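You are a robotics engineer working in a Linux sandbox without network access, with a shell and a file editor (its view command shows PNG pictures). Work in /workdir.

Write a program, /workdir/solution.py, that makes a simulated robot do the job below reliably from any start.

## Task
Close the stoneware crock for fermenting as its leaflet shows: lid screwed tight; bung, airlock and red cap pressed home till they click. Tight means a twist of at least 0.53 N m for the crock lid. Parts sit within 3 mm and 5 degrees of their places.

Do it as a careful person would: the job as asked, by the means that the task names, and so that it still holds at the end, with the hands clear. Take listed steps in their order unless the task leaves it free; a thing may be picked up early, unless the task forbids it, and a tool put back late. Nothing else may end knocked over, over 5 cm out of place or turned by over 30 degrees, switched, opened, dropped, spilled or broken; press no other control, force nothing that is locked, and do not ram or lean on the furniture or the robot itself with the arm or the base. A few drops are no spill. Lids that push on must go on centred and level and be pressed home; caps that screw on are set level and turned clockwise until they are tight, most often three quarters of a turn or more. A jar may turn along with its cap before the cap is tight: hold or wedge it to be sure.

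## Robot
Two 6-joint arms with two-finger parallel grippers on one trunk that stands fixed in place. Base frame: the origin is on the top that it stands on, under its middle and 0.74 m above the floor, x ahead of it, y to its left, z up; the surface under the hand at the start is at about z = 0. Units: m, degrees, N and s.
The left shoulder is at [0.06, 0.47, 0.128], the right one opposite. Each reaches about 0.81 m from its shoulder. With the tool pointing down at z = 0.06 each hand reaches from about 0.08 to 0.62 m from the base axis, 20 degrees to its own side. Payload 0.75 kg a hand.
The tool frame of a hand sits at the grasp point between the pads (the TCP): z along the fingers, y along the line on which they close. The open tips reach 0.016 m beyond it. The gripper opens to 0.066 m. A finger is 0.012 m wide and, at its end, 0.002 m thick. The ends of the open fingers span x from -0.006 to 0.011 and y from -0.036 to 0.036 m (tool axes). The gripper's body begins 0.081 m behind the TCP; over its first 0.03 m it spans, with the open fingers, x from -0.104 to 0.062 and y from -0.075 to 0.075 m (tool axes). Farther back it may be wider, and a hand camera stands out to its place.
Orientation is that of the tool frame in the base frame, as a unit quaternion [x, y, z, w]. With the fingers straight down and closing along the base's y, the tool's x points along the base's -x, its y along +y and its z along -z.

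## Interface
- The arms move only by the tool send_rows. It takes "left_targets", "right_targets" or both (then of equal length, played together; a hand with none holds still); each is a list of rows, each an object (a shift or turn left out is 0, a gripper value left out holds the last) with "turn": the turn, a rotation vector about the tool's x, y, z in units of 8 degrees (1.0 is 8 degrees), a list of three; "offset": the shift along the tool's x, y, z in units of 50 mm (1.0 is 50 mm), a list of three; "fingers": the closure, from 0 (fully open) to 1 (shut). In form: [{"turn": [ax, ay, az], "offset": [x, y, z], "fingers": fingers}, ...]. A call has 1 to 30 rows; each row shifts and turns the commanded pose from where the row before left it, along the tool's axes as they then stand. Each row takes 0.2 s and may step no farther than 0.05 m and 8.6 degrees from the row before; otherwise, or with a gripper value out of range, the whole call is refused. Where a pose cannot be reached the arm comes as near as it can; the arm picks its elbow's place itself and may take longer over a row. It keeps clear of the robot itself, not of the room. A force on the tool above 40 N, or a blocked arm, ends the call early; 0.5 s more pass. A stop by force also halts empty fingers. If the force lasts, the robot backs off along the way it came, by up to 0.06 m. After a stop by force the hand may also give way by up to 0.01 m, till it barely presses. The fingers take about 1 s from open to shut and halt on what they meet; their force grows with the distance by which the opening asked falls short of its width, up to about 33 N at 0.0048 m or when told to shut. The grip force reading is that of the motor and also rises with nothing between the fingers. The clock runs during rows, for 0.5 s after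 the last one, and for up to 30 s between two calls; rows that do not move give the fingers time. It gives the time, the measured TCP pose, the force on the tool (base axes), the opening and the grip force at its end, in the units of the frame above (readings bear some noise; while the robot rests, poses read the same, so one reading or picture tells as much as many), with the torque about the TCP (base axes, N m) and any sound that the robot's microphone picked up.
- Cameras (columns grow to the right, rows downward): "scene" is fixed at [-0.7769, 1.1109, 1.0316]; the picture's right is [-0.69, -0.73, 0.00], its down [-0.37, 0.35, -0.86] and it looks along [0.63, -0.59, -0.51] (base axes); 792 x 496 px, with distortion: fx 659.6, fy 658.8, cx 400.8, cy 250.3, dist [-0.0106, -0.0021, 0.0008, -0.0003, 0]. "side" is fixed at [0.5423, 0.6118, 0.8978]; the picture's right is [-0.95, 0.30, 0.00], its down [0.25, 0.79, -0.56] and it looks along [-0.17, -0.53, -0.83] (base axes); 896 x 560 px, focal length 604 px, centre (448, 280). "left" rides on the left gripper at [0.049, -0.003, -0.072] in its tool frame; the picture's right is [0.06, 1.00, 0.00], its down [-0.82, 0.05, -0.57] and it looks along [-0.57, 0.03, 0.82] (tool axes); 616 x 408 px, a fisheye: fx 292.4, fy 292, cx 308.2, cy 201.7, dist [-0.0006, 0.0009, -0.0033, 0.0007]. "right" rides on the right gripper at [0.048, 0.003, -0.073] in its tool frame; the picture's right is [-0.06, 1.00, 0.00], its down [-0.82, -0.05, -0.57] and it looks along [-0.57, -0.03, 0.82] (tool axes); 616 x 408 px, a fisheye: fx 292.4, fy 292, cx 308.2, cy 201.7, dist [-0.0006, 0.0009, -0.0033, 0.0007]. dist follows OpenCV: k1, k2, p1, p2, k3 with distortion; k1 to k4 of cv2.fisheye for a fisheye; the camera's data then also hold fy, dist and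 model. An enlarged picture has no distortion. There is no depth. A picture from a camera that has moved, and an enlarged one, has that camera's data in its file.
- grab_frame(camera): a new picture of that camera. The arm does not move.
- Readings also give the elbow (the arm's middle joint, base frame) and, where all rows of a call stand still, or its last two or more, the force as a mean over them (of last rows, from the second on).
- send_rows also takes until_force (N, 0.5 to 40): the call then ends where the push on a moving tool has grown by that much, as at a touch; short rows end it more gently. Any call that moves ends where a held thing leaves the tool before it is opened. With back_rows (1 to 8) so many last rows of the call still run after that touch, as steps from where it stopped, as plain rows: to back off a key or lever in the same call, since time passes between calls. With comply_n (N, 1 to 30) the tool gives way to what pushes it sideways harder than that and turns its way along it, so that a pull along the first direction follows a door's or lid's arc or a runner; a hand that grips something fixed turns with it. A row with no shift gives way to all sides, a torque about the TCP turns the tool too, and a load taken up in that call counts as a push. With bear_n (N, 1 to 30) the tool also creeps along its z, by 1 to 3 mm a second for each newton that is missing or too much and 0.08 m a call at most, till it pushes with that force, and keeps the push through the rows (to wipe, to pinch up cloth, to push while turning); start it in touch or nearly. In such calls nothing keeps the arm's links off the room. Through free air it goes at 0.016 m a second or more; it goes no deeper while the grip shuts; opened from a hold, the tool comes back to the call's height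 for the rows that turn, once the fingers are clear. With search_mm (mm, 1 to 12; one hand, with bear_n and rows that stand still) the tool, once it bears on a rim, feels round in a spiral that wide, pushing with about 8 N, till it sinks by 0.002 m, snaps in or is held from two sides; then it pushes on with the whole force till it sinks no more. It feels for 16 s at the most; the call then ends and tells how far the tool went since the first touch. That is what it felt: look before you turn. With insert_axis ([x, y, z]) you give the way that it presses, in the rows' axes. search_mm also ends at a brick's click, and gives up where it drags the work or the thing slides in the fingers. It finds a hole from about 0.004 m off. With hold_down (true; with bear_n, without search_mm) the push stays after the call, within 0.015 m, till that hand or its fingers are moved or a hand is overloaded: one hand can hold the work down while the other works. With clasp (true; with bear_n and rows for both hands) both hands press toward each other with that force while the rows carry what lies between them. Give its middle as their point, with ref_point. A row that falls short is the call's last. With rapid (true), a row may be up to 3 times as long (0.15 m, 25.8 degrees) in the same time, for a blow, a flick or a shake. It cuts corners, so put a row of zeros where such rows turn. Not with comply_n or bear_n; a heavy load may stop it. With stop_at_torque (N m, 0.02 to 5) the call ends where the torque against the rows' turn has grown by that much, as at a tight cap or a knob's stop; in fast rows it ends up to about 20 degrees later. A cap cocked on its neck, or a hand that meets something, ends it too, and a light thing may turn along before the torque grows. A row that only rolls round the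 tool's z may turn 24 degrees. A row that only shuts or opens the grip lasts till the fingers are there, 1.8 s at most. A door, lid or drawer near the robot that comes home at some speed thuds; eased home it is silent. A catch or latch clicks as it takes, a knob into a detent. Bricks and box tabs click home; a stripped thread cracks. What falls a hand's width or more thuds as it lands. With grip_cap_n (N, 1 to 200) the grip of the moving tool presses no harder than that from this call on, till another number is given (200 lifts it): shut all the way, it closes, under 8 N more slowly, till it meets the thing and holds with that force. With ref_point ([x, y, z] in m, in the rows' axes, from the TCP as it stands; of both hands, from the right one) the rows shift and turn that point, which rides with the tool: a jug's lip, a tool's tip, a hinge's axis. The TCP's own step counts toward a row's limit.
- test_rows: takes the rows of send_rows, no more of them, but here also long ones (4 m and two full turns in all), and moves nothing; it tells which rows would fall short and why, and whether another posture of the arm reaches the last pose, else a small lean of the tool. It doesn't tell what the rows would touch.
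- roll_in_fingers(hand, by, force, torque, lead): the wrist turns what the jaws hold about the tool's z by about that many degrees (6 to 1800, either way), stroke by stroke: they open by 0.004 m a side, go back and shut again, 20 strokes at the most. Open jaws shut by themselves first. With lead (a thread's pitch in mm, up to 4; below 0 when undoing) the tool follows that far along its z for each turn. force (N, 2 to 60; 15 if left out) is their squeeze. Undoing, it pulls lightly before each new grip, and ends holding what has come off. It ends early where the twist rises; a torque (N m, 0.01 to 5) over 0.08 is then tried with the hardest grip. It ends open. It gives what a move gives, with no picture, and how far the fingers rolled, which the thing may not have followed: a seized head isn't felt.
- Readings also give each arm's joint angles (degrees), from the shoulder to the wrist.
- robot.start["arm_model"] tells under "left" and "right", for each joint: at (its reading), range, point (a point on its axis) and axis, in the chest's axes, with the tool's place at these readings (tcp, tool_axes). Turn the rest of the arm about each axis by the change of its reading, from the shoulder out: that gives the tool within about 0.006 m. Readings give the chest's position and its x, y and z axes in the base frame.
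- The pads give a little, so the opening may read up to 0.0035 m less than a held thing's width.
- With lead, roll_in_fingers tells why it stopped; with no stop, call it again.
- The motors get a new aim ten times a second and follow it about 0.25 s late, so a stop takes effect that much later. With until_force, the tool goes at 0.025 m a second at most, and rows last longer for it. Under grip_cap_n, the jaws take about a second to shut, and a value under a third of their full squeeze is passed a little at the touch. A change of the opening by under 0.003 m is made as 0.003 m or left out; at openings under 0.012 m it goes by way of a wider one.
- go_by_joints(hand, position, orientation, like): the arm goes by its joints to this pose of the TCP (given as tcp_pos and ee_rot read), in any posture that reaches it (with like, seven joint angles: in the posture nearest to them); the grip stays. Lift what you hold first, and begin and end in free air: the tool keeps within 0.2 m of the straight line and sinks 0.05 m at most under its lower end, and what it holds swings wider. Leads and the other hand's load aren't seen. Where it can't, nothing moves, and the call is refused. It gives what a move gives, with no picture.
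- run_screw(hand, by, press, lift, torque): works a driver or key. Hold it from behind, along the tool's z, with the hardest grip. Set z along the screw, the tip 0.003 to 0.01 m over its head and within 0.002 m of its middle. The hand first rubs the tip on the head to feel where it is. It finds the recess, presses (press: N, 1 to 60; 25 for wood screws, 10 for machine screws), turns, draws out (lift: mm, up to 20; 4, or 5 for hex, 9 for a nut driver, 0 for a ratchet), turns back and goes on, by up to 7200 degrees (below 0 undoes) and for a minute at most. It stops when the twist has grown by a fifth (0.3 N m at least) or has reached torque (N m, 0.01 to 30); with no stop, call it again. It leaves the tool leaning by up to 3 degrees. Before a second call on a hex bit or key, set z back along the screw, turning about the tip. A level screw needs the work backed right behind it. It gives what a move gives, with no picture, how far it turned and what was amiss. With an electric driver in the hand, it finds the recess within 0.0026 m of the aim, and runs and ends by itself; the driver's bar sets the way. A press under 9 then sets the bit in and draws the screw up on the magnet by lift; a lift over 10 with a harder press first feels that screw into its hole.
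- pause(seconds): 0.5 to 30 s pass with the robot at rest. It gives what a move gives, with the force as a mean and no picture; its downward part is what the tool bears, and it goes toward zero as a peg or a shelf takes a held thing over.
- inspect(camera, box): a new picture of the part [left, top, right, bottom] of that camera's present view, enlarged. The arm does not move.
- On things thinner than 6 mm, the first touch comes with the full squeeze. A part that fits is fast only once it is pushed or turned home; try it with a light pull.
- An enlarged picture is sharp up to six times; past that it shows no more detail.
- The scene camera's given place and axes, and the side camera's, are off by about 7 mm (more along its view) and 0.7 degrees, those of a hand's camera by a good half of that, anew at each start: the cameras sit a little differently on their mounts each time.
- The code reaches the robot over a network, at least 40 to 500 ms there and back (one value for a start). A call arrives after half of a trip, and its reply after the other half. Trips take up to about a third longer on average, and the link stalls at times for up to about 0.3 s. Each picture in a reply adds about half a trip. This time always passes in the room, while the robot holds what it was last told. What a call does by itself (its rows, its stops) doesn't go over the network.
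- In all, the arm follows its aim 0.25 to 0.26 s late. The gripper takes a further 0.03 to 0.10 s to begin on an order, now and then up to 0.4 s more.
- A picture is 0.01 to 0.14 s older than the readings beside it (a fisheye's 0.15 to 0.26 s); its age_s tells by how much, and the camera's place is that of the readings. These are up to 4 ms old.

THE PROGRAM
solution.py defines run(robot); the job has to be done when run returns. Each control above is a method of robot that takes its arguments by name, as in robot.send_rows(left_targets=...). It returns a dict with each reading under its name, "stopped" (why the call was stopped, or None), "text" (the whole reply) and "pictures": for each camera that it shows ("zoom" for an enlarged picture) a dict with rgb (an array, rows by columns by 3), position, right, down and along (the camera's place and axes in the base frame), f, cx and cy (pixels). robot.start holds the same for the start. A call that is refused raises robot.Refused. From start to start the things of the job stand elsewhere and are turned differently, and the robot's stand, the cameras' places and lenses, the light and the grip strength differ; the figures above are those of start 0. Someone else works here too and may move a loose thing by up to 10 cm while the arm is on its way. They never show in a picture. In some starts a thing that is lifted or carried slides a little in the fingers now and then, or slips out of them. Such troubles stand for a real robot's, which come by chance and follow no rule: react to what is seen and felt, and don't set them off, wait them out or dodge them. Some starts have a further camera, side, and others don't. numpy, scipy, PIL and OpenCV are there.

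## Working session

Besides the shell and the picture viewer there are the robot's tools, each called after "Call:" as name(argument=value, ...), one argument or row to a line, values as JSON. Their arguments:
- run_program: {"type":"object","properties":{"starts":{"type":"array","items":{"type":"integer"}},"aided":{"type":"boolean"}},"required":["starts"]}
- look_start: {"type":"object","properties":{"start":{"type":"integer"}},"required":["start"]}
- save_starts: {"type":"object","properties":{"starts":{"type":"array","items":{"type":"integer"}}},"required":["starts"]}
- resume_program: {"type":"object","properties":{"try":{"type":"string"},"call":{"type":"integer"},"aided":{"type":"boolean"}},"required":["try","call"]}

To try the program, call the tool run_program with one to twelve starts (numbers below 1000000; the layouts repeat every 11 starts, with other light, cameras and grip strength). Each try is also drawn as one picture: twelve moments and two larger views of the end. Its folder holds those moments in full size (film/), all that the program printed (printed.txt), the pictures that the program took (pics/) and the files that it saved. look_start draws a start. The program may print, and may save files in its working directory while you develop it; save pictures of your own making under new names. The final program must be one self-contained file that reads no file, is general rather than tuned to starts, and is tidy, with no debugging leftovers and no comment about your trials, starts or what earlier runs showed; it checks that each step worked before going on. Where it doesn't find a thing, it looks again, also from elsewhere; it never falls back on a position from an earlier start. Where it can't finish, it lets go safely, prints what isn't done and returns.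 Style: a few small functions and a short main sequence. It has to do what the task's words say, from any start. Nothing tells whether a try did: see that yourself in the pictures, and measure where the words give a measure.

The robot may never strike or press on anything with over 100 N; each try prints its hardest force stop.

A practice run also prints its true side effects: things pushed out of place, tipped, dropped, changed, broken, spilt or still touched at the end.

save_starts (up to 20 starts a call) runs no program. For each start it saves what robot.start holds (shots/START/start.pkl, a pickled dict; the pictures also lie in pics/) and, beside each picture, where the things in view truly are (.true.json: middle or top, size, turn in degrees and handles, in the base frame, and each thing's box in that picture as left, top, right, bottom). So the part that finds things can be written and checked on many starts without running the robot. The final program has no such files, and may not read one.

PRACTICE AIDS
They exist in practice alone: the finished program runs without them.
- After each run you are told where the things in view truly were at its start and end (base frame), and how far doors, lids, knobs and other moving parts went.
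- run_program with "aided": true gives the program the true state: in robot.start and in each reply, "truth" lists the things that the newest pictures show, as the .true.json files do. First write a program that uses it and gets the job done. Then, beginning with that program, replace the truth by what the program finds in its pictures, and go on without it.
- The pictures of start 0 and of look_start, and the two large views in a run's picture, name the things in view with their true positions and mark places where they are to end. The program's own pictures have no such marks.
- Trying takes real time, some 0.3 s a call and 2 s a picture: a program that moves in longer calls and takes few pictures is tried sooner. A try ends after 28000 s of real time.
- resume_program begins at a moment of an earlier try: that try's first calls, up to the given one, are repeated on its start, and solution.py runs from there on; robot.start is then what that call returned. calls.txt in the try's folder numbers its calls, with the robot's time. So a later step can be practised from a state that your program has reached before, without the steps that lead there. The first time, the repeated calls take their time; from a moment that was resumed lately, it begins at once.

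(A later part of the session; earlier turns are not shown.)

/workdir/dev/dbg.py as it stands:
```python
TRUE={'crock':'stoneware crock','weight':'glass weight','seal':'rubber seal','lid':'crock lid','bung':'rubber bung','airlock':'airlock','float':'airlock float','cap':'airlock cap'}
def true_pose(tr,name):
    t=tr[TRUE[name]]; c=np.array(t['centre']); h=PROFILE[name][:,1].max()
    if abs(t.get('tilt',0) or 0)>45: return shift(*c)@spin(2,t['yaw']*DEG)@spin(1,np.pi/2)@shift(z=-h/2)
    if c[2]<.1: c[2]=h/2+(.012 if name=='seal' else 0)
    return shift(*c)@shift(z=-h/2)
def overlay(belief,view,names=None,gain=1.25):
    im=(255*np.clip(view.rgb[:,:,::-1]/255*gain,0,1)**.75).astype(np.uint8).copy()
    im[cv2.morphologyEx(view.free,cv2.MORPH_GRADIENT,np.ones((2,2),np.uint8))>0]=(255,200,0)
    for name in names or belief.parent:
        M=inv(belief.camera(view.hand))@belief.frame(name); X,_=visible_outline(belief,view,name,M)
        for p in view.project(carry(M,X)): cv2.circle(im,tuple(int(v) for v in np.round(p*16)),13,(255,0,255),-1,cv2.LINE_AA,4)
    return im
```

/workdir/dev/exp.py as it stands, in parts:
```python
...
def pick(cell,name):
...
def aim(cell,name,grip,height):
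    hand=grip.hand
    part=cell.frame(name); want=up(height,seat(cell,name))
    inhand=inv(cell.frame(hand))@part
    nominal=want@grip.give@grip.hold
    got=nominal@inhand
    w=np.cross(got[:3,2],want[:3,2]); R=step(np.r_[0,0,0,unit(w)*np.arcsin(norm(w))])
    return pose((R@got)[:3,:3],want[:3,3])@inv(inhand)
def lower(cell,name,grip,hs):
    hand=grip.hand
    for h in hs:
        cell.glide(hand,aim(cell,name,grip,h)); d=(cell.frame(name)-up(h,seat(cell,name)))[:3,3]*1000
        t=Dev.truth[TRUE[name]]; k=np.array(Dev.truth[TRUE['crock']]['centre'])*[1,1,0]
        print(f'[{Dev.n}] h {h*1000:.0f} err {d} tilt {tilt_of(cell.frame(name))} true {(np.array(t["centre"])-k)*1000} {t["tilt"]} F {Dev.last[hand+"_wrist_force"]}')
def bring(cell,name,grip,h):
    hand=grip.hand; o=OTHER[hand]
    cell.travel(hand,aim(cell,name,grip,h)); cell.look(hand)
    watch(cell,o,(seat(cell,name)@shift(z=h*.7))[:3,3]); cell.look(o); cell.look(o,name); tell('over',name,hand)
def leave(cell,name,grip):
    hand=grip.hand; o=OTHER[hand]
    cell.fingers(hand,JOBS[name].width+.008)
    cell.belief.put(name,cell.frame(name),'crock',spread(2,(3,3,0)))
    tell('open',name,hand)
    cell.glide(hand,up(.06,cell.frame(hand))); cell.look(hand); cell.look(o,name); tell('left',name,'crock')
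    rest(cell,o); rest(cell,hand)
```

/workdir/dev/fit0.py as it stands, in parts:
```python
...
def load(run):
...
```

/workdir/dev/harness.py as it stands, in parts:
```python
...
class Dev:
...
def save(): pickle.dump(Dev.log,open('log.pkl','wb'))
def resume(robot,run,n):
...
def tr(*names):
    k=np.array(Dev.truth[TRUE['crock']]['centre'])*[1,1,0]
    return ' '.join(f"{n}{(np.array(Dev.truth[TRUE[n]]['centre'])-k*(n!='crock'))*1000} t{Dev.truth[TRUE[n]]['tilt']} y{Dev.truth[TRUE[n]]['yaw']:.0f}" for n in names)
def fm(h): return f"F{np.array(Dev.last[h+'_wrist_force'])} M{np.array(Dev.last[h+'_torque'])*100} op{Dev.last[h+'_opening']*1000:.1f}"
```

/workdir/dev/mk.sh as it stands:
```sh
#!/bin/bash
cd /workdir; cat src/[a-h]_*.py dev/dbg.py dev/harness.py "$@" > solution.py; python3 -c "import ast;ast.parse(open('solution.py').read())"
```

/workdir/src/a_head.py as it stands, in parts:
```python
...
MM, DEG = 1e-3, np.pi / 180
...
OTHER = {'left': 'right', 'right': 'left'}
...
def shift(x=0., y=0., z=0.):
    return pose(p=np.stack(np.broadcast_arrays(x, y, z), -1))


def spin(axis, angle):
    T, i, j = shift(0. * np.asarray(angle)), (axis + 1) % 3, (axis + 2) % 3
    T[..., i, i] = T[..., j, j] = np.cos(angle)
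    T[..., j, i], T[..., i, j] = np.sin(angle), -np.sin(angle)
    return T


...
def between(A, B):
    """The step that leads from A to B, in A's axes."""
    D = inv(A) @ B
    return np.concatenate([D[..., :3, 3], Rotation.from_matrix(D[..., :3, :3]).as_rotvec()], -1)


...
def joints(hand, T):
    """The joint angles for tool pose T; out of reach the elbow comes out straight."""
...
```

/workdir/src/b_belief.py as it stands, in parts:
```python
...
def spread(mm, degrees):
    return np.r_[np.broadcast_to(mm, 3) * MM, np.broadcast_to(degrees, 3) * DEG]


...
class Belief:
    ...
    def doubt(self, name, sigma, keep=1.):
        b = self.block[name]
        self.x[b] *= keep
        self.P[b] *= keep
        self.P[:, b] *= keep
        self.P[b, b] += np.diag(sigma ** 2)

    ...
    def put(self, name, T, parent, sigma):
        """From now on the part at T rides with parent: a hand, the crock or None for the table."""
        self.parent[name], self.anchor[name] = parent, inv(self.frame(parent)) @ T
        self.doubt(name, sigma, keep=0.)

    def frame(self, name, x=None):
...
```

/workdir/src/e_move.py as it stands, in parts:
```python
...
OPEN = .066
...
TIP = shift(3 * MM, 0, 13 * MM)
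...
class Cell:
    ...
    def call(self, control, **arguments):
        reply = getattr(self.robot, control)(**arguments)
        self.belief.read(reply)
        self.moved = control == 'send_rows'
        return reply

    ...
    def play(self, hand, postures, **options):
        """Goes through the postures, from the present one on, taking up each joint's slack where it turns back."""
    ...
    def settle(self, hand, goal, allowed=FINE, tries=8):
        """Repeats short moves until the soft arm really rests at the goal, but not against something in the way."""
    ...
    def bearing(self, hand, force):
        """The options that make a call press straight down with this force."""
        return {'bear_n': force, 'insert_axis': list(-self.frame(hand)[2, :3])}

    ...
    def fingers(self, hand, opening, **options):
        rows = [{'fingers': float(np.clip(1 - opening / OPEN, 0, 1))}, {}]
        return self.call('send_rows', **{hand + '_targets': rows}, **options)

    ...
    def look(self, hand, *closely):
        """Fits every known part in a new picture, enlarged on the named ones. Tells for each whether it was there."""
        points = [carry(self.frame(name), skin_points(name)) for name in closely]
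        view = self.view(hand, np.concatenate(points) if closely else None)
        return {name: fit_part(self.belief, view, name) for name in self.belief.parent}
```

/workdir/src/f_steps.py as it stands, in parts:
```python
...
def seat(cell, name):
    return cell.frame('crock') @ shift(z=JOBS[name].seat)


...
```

Call:
resume_program(
  try="015_start0",
  call=323,
  aided=true,
)

```text
start 0: the program ran to its end; ended at 672 s after 99 calls; force stops 0; side effects: none; picture: runs/016_start0/film.png
truly, at the start (base frame, m): stoneware crock middle [0.383, -0.006, 0.081], turned 117.0 degrees; glass weight middle [0.311, 0.204, 0.017], turned -52.0 degrees; rubber seal middle [0.443, 0.199, 0.015], turned -86.0 degrees; airlock float middle [0.135, 0.081, 0.015], turned -169.0 degrees; crock lid middle [0.497, -0.24, 0.022], turned -92.0 degrees; rubber bung middle [0.376, -0.419, 0.013], turned -7.0 degrees; airlock middle [0.168, -0.018, 0.017], turned 145.0 degrees; airlock cap middle [0.275, -0.345, 0.006], turned 10.0 degrees; airlock holder middle [0.3, -0.23, 0.013], turned -90.0 degrees; seal rest middle [0.443, 0.199, 0.006], turned -86.0 degrees; fermenting crock leaflet middle [0.633, 0.255, 0.133], turned -88.0 degrees
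truly, at the end (base frame, m): stoneware crock middle [0.384, -0.004, 0.081], turned 115.0 degrees; glass weight middle [0.245, 0.16, 0.017], turned -51.0 degrees; airlock float middle [0.383, -0.006, 0.228], turned 133.0 degrees; crock lid middle [0.384, -0.004, 0.17], turned -54.0 degrees; rubber bung middle [0.384, -0.004, 0.191], turned 90.0 degrees; airlock middle [0.384, -0.004, 0.222], turned -178.0 degrees; airlock cap middle [0.275, -0.345, 0.006], turned 10.0 degrees; airlock holder middle [0.3, -0.23, 0.013], turned -90.0 degrees; lemon quarter middle [0.221, -0.675, 0.019], turned -38.0 degrees; seal rest middle [0.446, 0.203, 0.006], turned -87.0 degrees; lemon quarter middle [0.124, -0.67, 0.019], turned -55.0 degrees
truly, parts that move: light switch rocker turns from -7 (shut) to 7 (open) degrees: 7 at the start, 7 to 7 on the way, 7 at the end
crock belief[-0.   0.1 80.7] tilt[-0.   0.1] true[384.  -4.  81.] tilt 0 yaw 115.0
===== float right 35.00000000000002 0.6527656831281502
  [380] look right ()  float:0.90/54
  [384] look right ('float',)  float:0.63/294
[386] at True:
    float belief[-248.4   87.5   15. ] tilt[ 0. -0.] true[-249.   85.   15.] tilt 0 yaw -169.0
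    right F[ 0.2 -0.6  2.9] M[-17.  13.   7.] op43.0 g0.1 tip[135.6  80.3  22.8] q[ 73.2  31.8  88.7  39.2  41.1 -72.5]
  [390] look right ()  float:0.99/60
  [391] look right ('float',)  float:0.71/235
[391] seen:
    float belief[-246.5   88.1   56.9] tilt[-0.6  1.1] true[-247.   85.   57.] tilt 1 yaw -169.0
    right F[ 0.9  2.  -5.1] M[ 16.  -8. -11.] op22.0 g33.4 tip[138.   81.3  64.7] q[ 73.1  28.4  85.4  34.4  46.7 -65.9]
  [394] look right ()  lid:0.76/34 airlock:0.59/81 float:0.94/59
  [398] look left ()  lid:0.50/43 bung:0.80/23 airlock:0.58/78 cap:0.89/20
  [399] look left ('float',)  airlock:0.64/60 float:0.86/115
[399] over:
    float belief[  0.5   1.1 301.3] tilt[ 0.5 -1.5] true[  0.  -2. 303.] tilt 2 yaw 132.0
    right F[-3.8 -4.5 -2.8] M[12. -7. -4.] op22.0 g33.1 tip[384.7  -6.3 309.2] q[52.9 19.7 52.5  6.1 71.8 -7.2]
  [407] look left ('float',)  airlock:0.69/161 float:0.86/107
  [408] look right ()  lid:0.73/56 bung:0.72/25 airlock:0.65/126 float:0.94/59
[409] h 50 err [ 0.1  0.8 -0.2] tilt [0.4 0.6] true [ -1.  -1. 279.] 0 F [-1.9, -1.3, 0.1]
[410] h 46 err [1.2 0.6 0.2] tilt [0.7 0.8] true [  0.  -2. 275.] 1 F [2.3, 2.4, 4.1]
[411] h 42 err [-0.5  0.6 -2.6] tilt [0.4 0.4] true [ -1.  -2. 268.] 1 F [7.3, 11.8, 6.2]
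[412] h 38 err [ 0.9 -0.6 -0.7] tilt [ 0.1 -0.1] true [  0.  -3. 266.] 1 F [8.3, 10.6, 5.0]
[413] h 34 err [-0.3 -0.7  0.9] tilt [0.2 0. ] true [ -1.  -3. 264.] 1 F [4.8, 7.2, 2.7]
[414] h 30 err [ 0.2 -0.2  2. ] tilt [ 0.2 -0.1] true [  0.  -3. 261.] 1 F [7.0, 9.7, 5.0]
[415] h 28 err [ 0.2  0.2 -0.1] tilt [ 0.2 -0.2] true [  0.  -3. 257.] 1 F [6.6, 9.1, 6.6]
[416] open:
    float belief[ -0.5   1.1 255.1] tilt[ 0.1 -0.2] true[ -1.  -2. 228.] tilt 0 yaw 133.0
    right F[5.2 7.9 3.3] M[-10.   4.  -3.] op31.0 g0.0 tip[383.6  -6.1 263. ] q[ 52.8  17.8  64.    7.   63.2 -11.2]
  [419] look right ()  airlock:0.57/44 float!:0.48/53
  [420] look left ('float',)  lid:0.74/134 bung!:0.44/89 airlock:0.60/290 float!:0.44/159
[420] left:
    float belief[ -0.5   1.1 255.1] tilt[ 0.1 -0.2] true[ -1.  -2. 228.] tilt 0 yaw 133.0
    crock belief[-0.   0.1 80.7] tilt[-0.  0.] true[384.  -4.  81.] tilt 0 yaw 115.0
```

```bash
cd /workdir; cat runs/016_start0/printed.txt | cut -c1-200 | head -46; cd dev;  python3 mont.py 4 400 400 $(ls ../runs/016_start0/o*.jpg | tail -17 | sed -n '1,3p;4,6p;9p;11,13p;14p;17p')
```

```text
===== airlock left -70.00000000000001 0.2422335226271547
  [328] look left ()  crock:0.77/53 lid:0.73/28 airlock:0.57/164
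  [333] look left ('airlock',)  airlock:0.60/388
[338] at True:
    airlock belief[-215.4  -11.3   17.3] tilt[-46.7  33.2] true[-216.  -14.   17.] tilt 91 yaw 145.0
    left F[-0.5  9.8  0.6] M[-18.   0.  -8.] op55.0 g0.1 tip[162.2 -13.2  17.3] q[-84.2  26.5  93.8  20.3  48.5 -61.4]
  [342] look left ()  crock:0.68/38 lid!:0.44/26 airlock:0.54/170
  [343] look left ('airlock',)  airlock!:0.49/334
[343] seen:
    airlock belief[-215.2   -9.2   60.8] tilt[-46.6  33.3] true[-216.  -11.   62.] tilt 88 yaw -42.0
    left F[-0.1  0.4 -4.9] M[-14.  -9.  -7.] op32.8 g32.9 tip[162.4 -11.1  63.7] q[-84.2  22.4  90.6  18.4  55.8 -58. ]
  [347] look left ()  crock:0.72/35 lid:0.56/124 bung:0.97/36 airlock!:0.34/169 cap!:0.12/24
  [350] look right ()  lid:0.80/94 bung:0.98/27 airlock:0.56/87
  [351] look right ('airlock',)  airlock:0.56/303
[351] over:
    airlock belief[  1.9   4.3 274.2] tilt[-0.8  1.4] true[  1.   2. 276.] tilt 3 yaw -179.0
    left F[-1.4  6.5 -1.6] M[ -8.   4. -12.] op32.8 g33.4 tip[383.1  -2.2 281.7] q[-75.3  26.8  65.5  68.5  75.6  91.7]
  [354] look right ('airlock',)  lid:0.94/95 bung:0.67/106 airlock:0.51/305
  [355] look left ()  crock:0.55/35 lid:0.51/125 bung:0.63/41 airlock!:0.37/168 cap!:0.13/27
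[356] h 25 err [-0.1 -1.1  1.1] tilt [-0.1  0.2] true [ -1.  -3. 249.] 2 F [0.2, -2.0, 2.2]
[357] h 22 err [-0.3 -0.7 -1.6] tilt [ 0.1 -0.2] true [ -1.  -3. 243.] 2 F [0.9, -3.7, 3.0]
[358] h 20 err [-0.4  0.1 -1.8] tilt [ 0.1 -0.2] true [ -1.  -2. 241.] 2 F [0.4, -3.8, 2.9]
[359] h 18 err [ 0.1 -0.2  0.9] tilt [-0.2  0.1] true [ -1.  -2. 242.] 2 F [-0.2, -2.0, 2.5]
[360] h 16 err [ 0.2 -0.3  1.2] tilt [-0.2 -0.1] true [ -1.  -2. 240.] 2 F [-1.7, 3.5, -0.3]
[361] h 13 err [ 0.2 -0.4  3.7] tilt [-0.2 -0.1] true [ -1.  -3. 239.] 2 F [0.0, 0.4, 3.3]
[362] h 10 err [ 0.5 -0.3  6.2] tilt [-0.9  0.4] true [ -1.  -2. 239.] 2 F [-1.1, 0.1, 6.8]
[363] push 3 err [-0.4  0.6 14.2] airlock[ -1.  -1. 237.] t2 y-178 crock[384.  -4.  81.] t0 y115 F[-0.8  0.8  6.2] M[12. -2. -4.] op32.8
[364] push 8 err [-0.2  1.2  0.6] airlock[ -1.  -1. 223.] t2 y-178 crock[384.  -4.  81.] t0 y115 F[-1.4 -3.2  8. ] M[15. 11. 22.] op32.8
[365] push 13 err [1.7 1.  0.3] airlock[ -1.  -1. 223.] t1 y-178 crock[384.  -4.  81.] t0 y115 F[-1.6 -5.8 15.3] M[17.  5. 27.] op32.8
  [366] heard: snap
[366] push 18 err [ 2.3  1.3 -0.6] airlock[ -1.   0. 222.] t1 y-178 crock[384.  -4.  81.] t0 y115 F[-1.5 -5.3 17.4] M[28.  0. 25.] op32.8
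off airlock[  0.   0. 222.] t0 y-178 F[-2.4  7.7  4. ] M[ -9. -26. -27.] op32.8
off airlock[  0.   0. 222.] t0 y-178 F[-1.9  8.8  4.4] M[-13. -30. -26.] op32.8
[369] open:
    airlock belief[ -0.1   1.6 213.7] tilt[-0.1  0.5] true[  0.   0. 222.] tilt 0 yaw -178.0
    left F[-0.1 -0.5  2.9] M[10. -7. 16.] op42.8 g0.1 tip[381.   -5.3 221.2] q[-75.6  30.1  71.1  69.6  74.1  83.9]
  [372] look left ()  crock:0.77/35 lid:0.59/145 bung:0.60/37 airlock:0.53/129 cap!:0.14/23
  [373] look right ('airlock',)  lid:0.86/235 bung:0.67/105 airlock!:0.45/285
[373] left:
    airlock belief[  1.8   1.5 216.1] tilt[ 1.1 -0.1] true[  0.   0. 222.] tilt 0 yaw -178.0
    crock belief[-0.   0.1 80.7] tilt[-0.   0.1] true[384.  -4.  81.] tilt 0 yaw 115.0
===== float right 35.00000000000002 0.6527656831281502
  [380] look right ()  float:0.90/54
  [384] look right ('float',)  float:0.63/294
[386] at True:
    float belief[-248.4   87.5   15. ] tilt[ 0. -0.] true[-249.   85.   15.] tilt 0 yaw -169.0
```

View /workdir/pics/m.png

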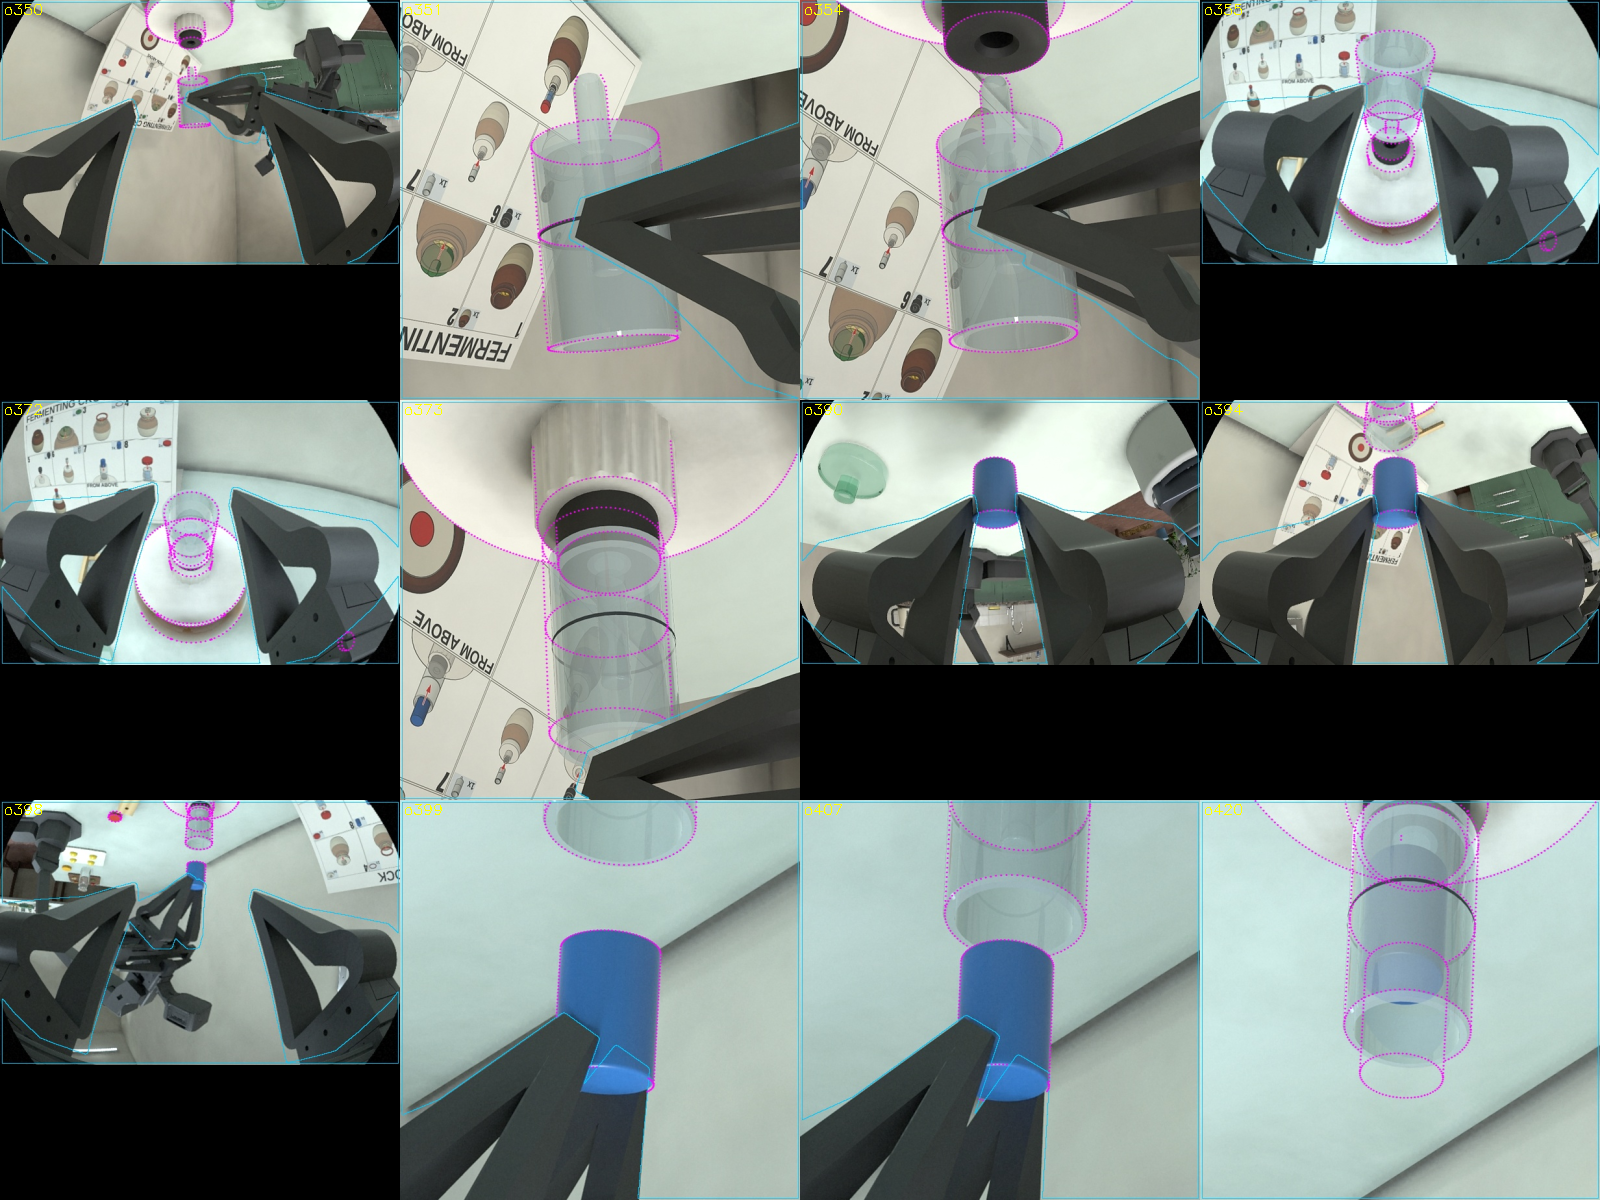

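```bash
cd /workdir; tail -1 runs/016_start0/calls.txt; cat > dev/e11.py <<'E'
def push(cell,name,g,forces):
    for f in forces:
        r=cell.call('send_rows',**{g.hand+'_targets':[{}]*6},**cell.bearing(g.hand,f))
        d=(cell.frame(name)-seat(cell,name))[:3,3]*1000
        print(f'[{Dev.n}] push {f} err {d}',tr(name,'crock'),fm(g.hand))
        if r.get('heard'): break
    for k in range(2):
        r=cell.call('send_rows',**{g.hand+'_targets':[{}]*8},**cell.bearing(g.hand,1)); print('off',tr(name),fm(g.hand))
def run(robot):
    if robot.start['t']>600:
      cell=resume(robot,'016_start0',422); B=cell.belief
      try:
        for n,z in (('lid',.148),('bung',.1784),('airlock',.1846),('float',.213)): B.put(n,cell.frame('crock')@shift(z=z),'crock',spread(.3,(.3,.3,0)))
        B.doubt('crock',spread((2,2,0),0))
        cell.fingers('left',OPEN); cell.fingers('right',OPEN)
        g=pick(cell,'cap'); bring(cell,'cap',g,.04); cell.settle(g.hand,aim(cell,'cap',g,.02)); cell.look(OTHER[g.hand],'cap'); cell.look(g.hand)
        lower(cell,'cap',g,[.017,.015,.013,.011,.009,.007]); push(cell,'cap',g,[3,8,13,18,23,28]); leave(cell,'cap',g)
      finally: save()
    else:
      cell=resume(robot,'015_start0',263); B=cell.belief; h='right'
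      try:
        def snug(press,n):
            cell.call('send_rows',right_targets=[{}]*5,**cell.bearing(h,press)); print('press',press,fm(h),(cell.frame(h)@TIP)[2,3]*1000)
            for k in range(n):
                c=cell.frame('lid'); T0=cell.frame(h)
                r=cell.play(h,joints(h,c@spin(2,-np.array([0,1,2,2])*DEG)@inv(c)@cell.frame(h)),**cell.bearing(h,press))
                print(f'{-between(c,cell.frame(h)@inv(T0)@c)[5]/DEG:.1f}',tr('lid'),Dev.truth[TRUE['crock']]['yaw'],fm(h),f'{(cell.frame(h)@TIP)[2,3]*1000:.1f}')
        snug(12,9); snug(25,7)
        cell.call('send_rows',right_targets=[{}]*10,**cell.bearing(h,1)); print('off',tr('lid','crock'),fm(h))
        cell.fingers(h,.06); print('open',tr('lid','crock'),fm(h),(cell.frame(h)@TIP)[2,3]*1000)
      finally: save()
E
dev/mk.sh dev/exp.py dev/e11.py
```

```text
422 672.0 s send_rows
```

Call:
resume_program(
  try="016_start0",
  call=422,
  aided=true,
)

```text
start 0: the program ran to its end; ended at 771 s after 62 calls; force stops 1, the hardest at 40 N; side effects: none; picture: runs/017_start0/film.png
truly, at the start (base frame, m): stoneware crock middle [0.383, -0.006, 0.081], turned 117.0 degrees; glass weight middle [0.311, 0.204, 0.017], turned -52.0 degrees; rubber seal middle [0.443, 0.199, 0.015], turned -86.0 degrees; airlock float middle [0.135, 0.081, 0.015], turned -169.0 degrees; crock lid middle [0.497, -0.24, 0.022], turned -92.0 degrees; rubber bung middle [0.376, -0.419, 0.013], turned -7.0 degrees; airlock middle [0.168, -0.018, 0.017], turned 145.0 degrees; airlock cap middle [0.275, -0.345, 0.006], turned 10.0 degrees; airlock holder middle [0.3, -0.23, 0.013], turned -90.0 degrees; seal rest middle [0.443, 0.199, 0.006], turned -86.0 degrees; fermenting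 crock leaflet middle [0.633, 0.255, 0.133], turned -88.0 degrees
truly, at the end (base frame, m): stoneware crock middle [0.384, -0.004, 0.081], turned 116.0 degrees; glass weight middle [0.245, 0.16, 0.017], turned -51.0 degrees; airlock float middle [0.384, -0.005, 0.229], turned 163.0 degrees; crock lid middle [0.384, -0.004, 0.17], turned -53.0 degrees; rubber bung middle [0.384, -0.005, 0.192], turned 107.0 degrees; airlock middle [0.384, -0.005, 0.223], turned -161.0 degrees; airlock cap middle [0.274, -0.345, 0.006], turned 10.0 degrees; airlock holder middle [0.3, -0.23, 0.013], turned -90.0 degrees; seal rest middle [0.446, 0.203, 0.006], turned -87.0 degrees; lemon quarter middle [0.221, -0.675, 0.019], turned -38.0 degrees; lemon quarter middle [0.124, -0.67, 0.019], turned -55.0 degrees
truly, parts that move: light switch rocker turns from -7 (shut) to 7 (open) degrees: 7 at the start, 7 to 7 on the way, 7 at the end
 3.6  -1.1 293.1] tilt[0.4 0.5] true[-110. -341.    6.] tilt 0 yaw 10.0
    right F[-2.4 -4.6 -2.7] M[ 3.  2. -1.] op53.2 g0.0 tip[385.   -3.9 292.4] q[53.7 20.2 54.4  4.2 70.5 -6.2]
  [462] look left ('cap',)  lid:0.79/32 airlock:0.70/195 float:0.68/119 cap!:0.22/140
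  [463] look right ()  lid:0.82/54 bung:0.60/27 airlock:0.75/114 float:0.77/74 cap!:0.30/117
[464] h 17 err [0.1 1.  2.5] tilt [-0.4 -0.7] true [-110. -341.    6.] 0 F [5.8, 8.8, 5.3]
[465] h 15 err [ 0.3  0.1 -2.1] tilt [-0.1 -0.4] true [-110. -341.    6.] 0 F [6.1, 8.4, 4.7]
[466] h 13 err [ 0.6 -1.3 -0.8] tilt [-0.1  0. ] true [-110. -341.    6.] 0 F [0.4, -2.0, -2.6]
[467] h 11 err [-0.3 -0.8  1.9] tilt [-0.2 -0.1] true [-110. -341.    6.] 0 F [2.7, 2.8, 2.1]
[468] h 9 err [0.2 0.2 0.8] tilt [-0.2 -0.2] true [-110. -341.    6.] 0 F [5.1, 6.7, 4.6]
[469] h 7 err [-1.   0.9  0.3] tilt [ 0.2 -0.4] true [-110. -341.    6.] 0 F [5.3, 7.7, 4.0]
[470] push 3 err [ -0.3   1.7 -11.3] cap[-110. -341.    6.] t0 y10 crock[384.  -4.  81.] t0 y116 F[5.7 8.7 4.6] M[-24.   9.   1.] op53.2
[471] push 8 err [  0.7   2.1 -30.3] cap[-110. -341.    6.] t0 y10 crock[384.  -4.  81.] t0 y116 F[4.8 8.4 3.2] M[-22.  12.   0.] op53.2
[472] push 13 err [  3.    1.5 -56.1] cap[-110. -341.    6.] t0 y10 crock[384.  -4.  81.] t0 y116 F[2.7 4.9 3.2] M[-19.  12.   0.] op53.2
[473] push 18 err [  6.1   0.9 -81.2] cap[-110. -341.    6.] t0 y10 crock[384.  -4.  81.] t0 y116 F[0.3 0.9 4.7] M[-24.  10.   0.] op53.1
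[474] push 23 err [  9.    4.2 -82. ] cap[-110. -341.    6.] t0 y10 crock[384.  -4.  81.] t0 y116 F[-2.9 -1.7 21.6] M[-45.  -1. -17.] op53.0
[475] push 28 err [ 10.5   5.6 -81.7] cap[-110. -341.    6.] t0 y10 crock[384.  -4.  81.] t0 y116 F[-5.1 -4.7 30.5] M[-42.  18.  -7.] op53.0
off cap[-110. -341.    6.] t0 y10 F[-3.  -3.1  4.2] M[ 26. -27.   7.] op53.1
off cap[-110. -341.    6.] t0 y10 F[-1.6 -3.2  5.1] M[ 23. -23.   6.] op53.1
[478] open:
    cap belief[  9.8   3.1 173.3] tilt[-1.8 -3. ] true[-110. -341.    6.] tilt 0 yaw 10.0
    right F[-0.8 -1.8  6.8] M[ 15. -11.   2.] op49.4 g1.3 tip[391.1   0.3 172.7] q[ 53.   17.9  82.7   7.8  40.7 -11.6]
  [481] look right ()  lid:0.85/144 bung:0.89/48 airlock:0.59/209 float:0.74/111 cap:0.73/24
  [482] look left ('cap',)  lid:0.78/51 airlock:0.67/102 float:0.55/81
[482] left:
    cap belief[  7.3   6.6 174.2] tilt[-2.9 -1.7] true[-110. -341.    6.] tilt 0 yaw 10.0
    crock belief[-0.1  0.1 80.7] tilt[-0.   0.1] true[384.  -4.  81.] tilt 0 yaw 116.0
  [484] heard: pop
```

Call:
resume_program(
  try="015_start0",
  call=263,
  aided=true,
)

```text
start 0: the program ran to its end; ended at 439 s after 20 calls; force stops 0; side effects: fc lid is still touched; picture: runs/018_start0/film.png
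truly, at the start (base frame, m): stoneware crock middle [0.383, -0.006, 0.081], turned 117.0 degrees; glass weight middle [0.311, 0.204, 0.017], turned -52.0 degrees; rubber seal middle [0.443, 0.199, 0.015], turned -86.0 degrees; airlock float middle [0.135, 0.081, 0.015], turned -169.0 degrees; crock lid middle [0.497, -0.24, 0.022], turned -92.0 degrees; rubber bung middle [0.376, -0.419, 0.013], turned -7.0 degrees; airlock middle [0.168, -0.018, 0.017], turned 145.0 degrees; airlock cap middle [0.275, -0.345, 0.006], turned 10.0 degrees; airlock holder middle [0.3, -0.23, 0.013], turned -90.0 degrees; seal rest middle [0.443, 0.199, 0.006], turned -86.0 degrees; fermenting crock leaflet middle [0.633, 0.255, 0.133], turned -88.0 degrees
truly, at the end (base frame, m): stoneware crock middle [0.376, 0.014, 0.081], turned 92.0 degrees; glass weight middle [0.245, 0.16, 0.017], turned -51.0 degrees; airlock float middle [0.135, 0.081, 0.015], turned -169.0 degrees; crock lid middle [0.376, 0.014, 0.17], turned -78.0 degrees; rubber bung middle [0.376, -0.419, 0.013], turned -7.0 degrees; airlock middle [0.168, -0.018, 0.017], turned 145.0 degrees; airlock cap middle [0.275, -0.345, 0.006], turned 10.0 degrees; seal rest middle [0.446, 0.203, 0.006], turned -87.0 degrees; airlock holder middle [0.3, -0.23, 0.013], turned -90.0 degrees; fermenting crock leaflet middle [0.633, 0.255, 0.133], turned -88.0 degrees
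truly, parts that move: light switch rocker turns from -7 (shut) to 7 (open) degrees: 7 at the start, 7 to 7 on the way, 7 at the end
press 12 F[-1.6 -2.9 14.5] M[-12.  63.  16.] op39.8 171.49725094493132
0.9 lid[  0.   0. 170.] t0 y-54 116.0 F[ 0.  -1.6 12.9] M[-25.  77.  52.] op39.9 171.3
1.7 lid[  0.   0. 170.] t0 y-55 114.0 F[-1.5 -3.7 13.9] M[ 2. 96. 74.] op39.9 171.4
1.7 lid[  0.   0. 170.] t0 y-57 113.0 F[-2.  -2.2 15.3] M[-10. 104.  84.] op40.0 171.4
2.3 lid[  0.   0. 170.] t0 y-59 110.0 F[-11.1 -15.5  10.7] M[ 6. 30. 40.] op39.9 171.5
1.1 lid[  0.   0. 170.] t0 y-60 110.0 F[-8.1 -9.8 17.2] M[-21.  90.  79.] op39.9 171.2
1.8 lid[  0.   0. 170.] t0 y-61 108.0 F[-10.7 -12.6  13. ] M[14. 72. 89.] op40.0 171.4
1.9 lid[  0.   0. 170.] t0 y-63 107.0 F[ -9.5 -10.1  16.1] M[-12.  87.  94.] op40.0 171.5
1.8 lid[  0.   0. 170.] t0 y-64 106.0 F[-11.3 -12.6  12.9] M[22. 67. 96.] op40.1 171.1
2.5 lid[  0.   0. 170.] t0 y-65 104.0 F[-8.9 -9.7 16.8] M[  3. 100.  87.] op40.1 171.5
press 25 F[-12.   -8.6  23.7] M[ 0. 42. 20.] op40.0 171.6568094729024
1.7 lid[  1.   0. 170.] t0 y-69 101.0 F[-10.7  -3.2  27.4] M[-53.  47.  11.] op40.1 171.5
1.5 lid[  1.   0. 170.] t0 y-70 99.0 F[-13.9  -8.1  26.1] M[-26.  64.  30.] op40.1 171.0
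1.2 lid[  0.   0. 170.] t0 y-72 98.0 F[-15.2 -11.8  25.4] M[-8. 61. 60.] op40.1 171.2
1.4 lid[  0.   0. 170.] t0 y-73 97.0 F[-14.   -9.3  27.3] M[-3. 97. 99.] op40.0 171.2
1.7 lid[  0.   0. 170.] t0 y-74 96.0 F[-15.4 -12.6  25.7] M[  9.  72. 108.] op40.0 171.0
1.6 lid[  0.   0. 170.] t0 y-76 94.0 F[-17.1 -13.   26.3] M[ 13.  63. 103.] op40.0 171.0
2.4 lid[  0.   0. 170.] t0 y-78 93.0 F[-18.4 -13.5  28.4] M[10. 53. 92.] op40.1 171.1
off lid[  0.   0. 170.] t0 y-78 crock[377.  14.  81.] t0 y92 F[-12.1  -7.8   8. ] M[78. 22. 48.] op40.4
open lid[  0.   0. 170.] t0 y-78 crock[376.  14.  81.] t0 y92 F[-8.4 -5.8  9.3] M[13. 33. 19.] op60.6 171.80921175122396
```

```bash
cd /workdir; cat runs/017_start0/printed.txt | cut -c1-200 | head -16; python3 - <<'E'
import pickle,numpy as np
log=pickle.load(open('runs/017_start0/log.pkl','rb'))
for i in range(428,448):
    c,k,r=log[i]
    if 'right_tcp_pos' in r: print(i,c,np.round(np.array(r['right_tcp_pos'])*1000,1),r['right_wrist_force'],r['right_opening'],r['stopped'] and r['stopped'][:90])
E
cd dev;  python3 mont.py 3 500 400 $(ls ../runs/017_start0/o*.jpg | head -3)
```

```text
===== cap right 35.00000000000002 0.4792269201270105
  [427] look right ()  crock:0.80/45 lid:0.90/51 airlock:0.56/47 float!:0.21/22 cap:0.94/79
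  [431] look right ('cap',)  cap:0.72/340
[440] at False:
    cap belief[-110.2 -338.7    5.6] tilt[0. 0.] true[-109. -341.    6.] tilt 0 yaw 10.0
    right F[ 1.4 -5.  31.5] M[-33.  69.  13.] op61.3 g0.1 tip[ 274.5 -343.5    4.7] q[   2.3    1.2  143.9   46.2   51.6 -134.1]
  [441] stopped: stopped in row 1 (right hand): the force on the tool passed its limit at 40 N (the readings are from after the stop); the commanded pose is now the measured one
  [444] look right ()  crock:0.85/45 lid:0.92/52 airlock:0.68/51 float!:0.36/22 cap!:0.29/116
  [445] look right ('cap',)  cap!:0.21/387
[445] seen:
    cap belief[-106.9 -336.1   57.2] tilt[-2.1 -0.6] true[-110. -341.    6.] tilt 0 yaw 10.0
    right F[ 6.3 -0.1 -3.6] M[ 1. -7. -9.] op53.2 g0.0 tip[ 274.4 -340.6   56.5] q[   1.7  -11.3  144.    44.4   57.3 -122.2]
  [449] look right ()  lid:0.74/42 airlock:0.74/110 float:0.56/59 cap!:0.32/117
  [453] look left ()  lid!:0.40/24 airlock:0.68/67 float:0.71/35 cap!:0.18/28
  [454] look left ('cap',)  airlock:0.76/127 float:0.72/65 cap!:0.16/154
[454] over:
428 send_rows [ 268.6 -349.2   71.5] [1.2, -1.3, 2.7] 0.062 None
429 send_rows [ 270.6 -352.1   43. ] [1.3, -1.0, 3.8] 0.062 None
430 pause [ 270.3 -352.1   42.8] [1.0, 0.6, 2.7] 0.062 None
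432 send_rows [ 270.3 -352.    22.6] [-1.6, -1.0, 2.8] 0.062 None
433 send_rows [ 271.7 -352.6   14.1] [1.0, -2.7, 10.2] 0.0621 None
434 send_rows [ 271.8 -352.9   13.9] [1.4, -5.7, 17.9] 0.0623 None
435 send_rows [ 271.5 -353.1   13.6] [-2.3, -4.9, 18.4] 0.0616 None
436 send_rows [ 271.9 -353.    13.1] [-2.1, -12.7, 29.8] 0.0617 None
437 send_rows [ 272.  -352.8   13.2] [0.2, -10.5, 27.1] 0.0617 None
438 send_rows [ 271.7 -352.5   13.4] [1.0, -7.7, 28.3] 0.0615 None
439 send_rows [ 271.4 -351.8   13.6] [-1.2, -8.0, 29.3] 0.0614 None
440 send_rows [ 271.3 -351.9   13.5] [1.4, -5.0, 31.5] 0.0613 None
441 send_rows [ 267.8 -352.6   13.6] [-5.0, -6.3, 12.3] 0.0515 stopped in row 1 (right hand): the force on the tool passed its limit at 40 N (the reading
442 send_rows [ 271.1 -349.2   64.9] [6.3, -0.1, -2.7] 0.0532 None
443 pause [ 270.9 -349.2   64.9] [6.3, -0.1, -3.6] 0.0532 None
446 send_rows [377.2 -70.9 336.2] [-5.4, -6.3, -3.3] 0.0532 None
447 send_rows [379.1  -5.1 308. ] [-6.6, -8.8, -6.9] 0.0532 None
```

View /workdir/pics/m.png

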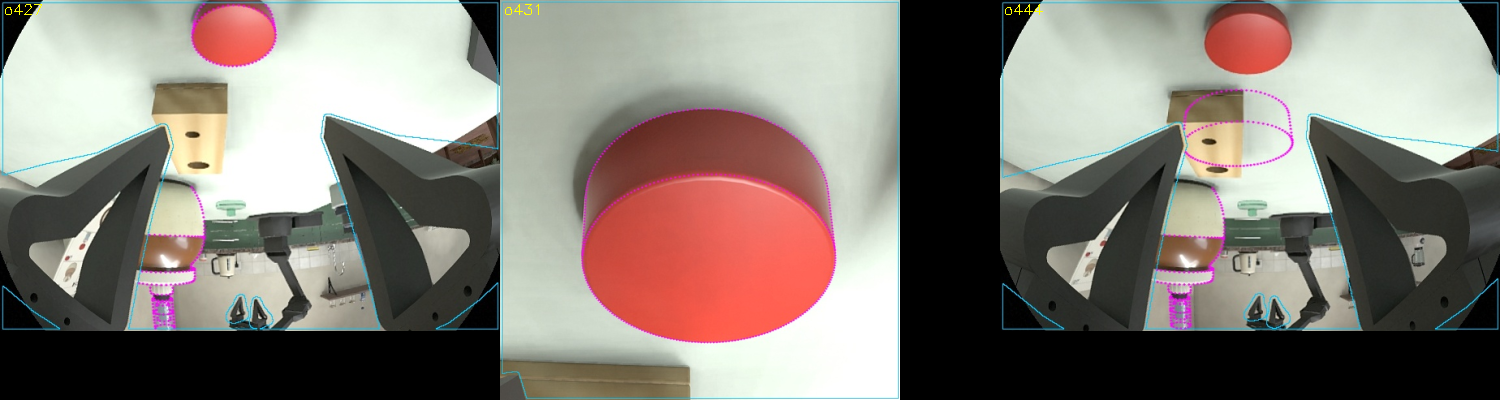

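```bash
cd /workdir/dev; python3 mont.py 4 448 280 $(for s in 1 2 3 4 5 6 7 8 9 10 12 14 16 17 18 19; do echo ../shots/$s/pics/000_side.png; done); cd ..; python3 - <<'E'
import json,glob,pickle
for s in range(11):
    for f in glob.glob(f'shots/{s}/pics/*s[ci]*.true.json'):
        d=json.load(open(f))
        ts=[t for t in (d if isinstance(d,list) else d.get('things',d)) if 'leaflet' in t['name'] or 'rest' in t['name'] or 'holder' in t['name']]
        if len(ts)==3 or s==3: print(s,[(t['name'][-6:],t['centre'],t['size'],t['yaw']) for t in ts]); break
E
```

```text
0 [('holder', [0.3, -0.23, 0.013], [0.13, 0.05, 0.026], -90.0), ('l rest', [0.443, 0.199, 0.006], [0.062, 0.125, 0.012], -86.0), ('eaflet', [0.633, 0.255, 0.133], [0.42, 0.193, 0.265], -88.0)]
1 [('holder', [0.25, -0.18, 0.013], [0.13, 0.05, 0.026], -90.0), ('l rest', [0.382, 0.207, 0.006], [0.062, 0.125, 0.012], -103.0), ('eaflet', [0.579, 0.286, 0.133], [0.42, 0.193, 0.265], -92.0)]
2 [('holder', [0.25, -0.18, 0.013], [0.13, 0.05, 0.026], -90.0), ('l rest', [0.392, 0.225, 0.006], [0.062, 0.125, 0.012], -95.0), ('eaflet', [0.578, 0.346, 0.133], [0.42, 0.193, 0.265], -90.0)]
3 [('holder', [0.3, -0.18, 0.013], [0.13, 0.05, 0.026], -90.0), ('l rest', [0.441, 0.191, 0.006], [0.062, 0.125, 0.012], -75.0)]
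4 [('holder', [0.3, -0.23, 0.013], [0.13, 0.05, 0.026], -90.0), ('l rest', [0.396, 0.204, 0.006], [0.062, 0.125, 0.012], -80.0), ('eaflet', [0.629, 0.24, 0.133], [0.42, 0.193, 0.265], -90.0)]
5 [('holder', [0.3, -0.23, 0.013], [0.13, 0.05, 0.026], -90.0), ('l rest', [0.43, 0.213, 0.006], [0.062, 0.125, 0.012], -82.0), ('eaflet', [0.634, 0.279, 0.133], [0.42, 0.193, 0.265], -89.0)]
6 [('holder', [0.25, -0.18, 0.013], [0.13, 0.05, 0.026], -90.0), ('l rest', [0.342, 0.248, 0.006], [0.062, 0.125, 0.012], -104.0), ('eaflet', [0.571, 0.275, 0.133], [0.42, 0.193, 0.265], -90.0)]
7 [('holder', [0.256, -0.147, 0.013], [0.13, 0.05, 0.026], -95.0), ('l rest', [0.392, 0.195, 0.006], [0.062, 0.125, 0.012], -81.0), ('eaflet', [0.587, 0.287, 0.133], [0.42, 0.193, 0.265], -90.0)]
8 [('holder', [0.25, -0.18, 0.013], [0.13, 0.05, 0.026], -90.0), ('l rest', [0.387, 0.241, 0.006], [0.062, 0.125, 0.012], -104.0), ('eaflet', [0.582, 0.297, 0.133], [0.42, 0.193, 0.265], -91.0)]
9 [('holder', [0.25, -0.18, 0.013], [0.13, 0.05, 0.026], -90.0), ('l rest', [0.311, 0.266, 0.006], [0.062, 0.125, 0.012], -108.0), ('eaflet', [0.581, 0.296, 0.133], [0.42, 0.193, 0.265], -90.0)]
10 [('l rest', [0.392, 0.105, 0.006], [0.062, 0.125, 0.012], -73.0), ('holder', [0.25, -0.18, 0.013], [0.13, 0.05, 0.026], -90.0), ('eaflet', [0.585, 0.264, 0.133], [0.42, 0.193, 0.265], -89.0)]
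```

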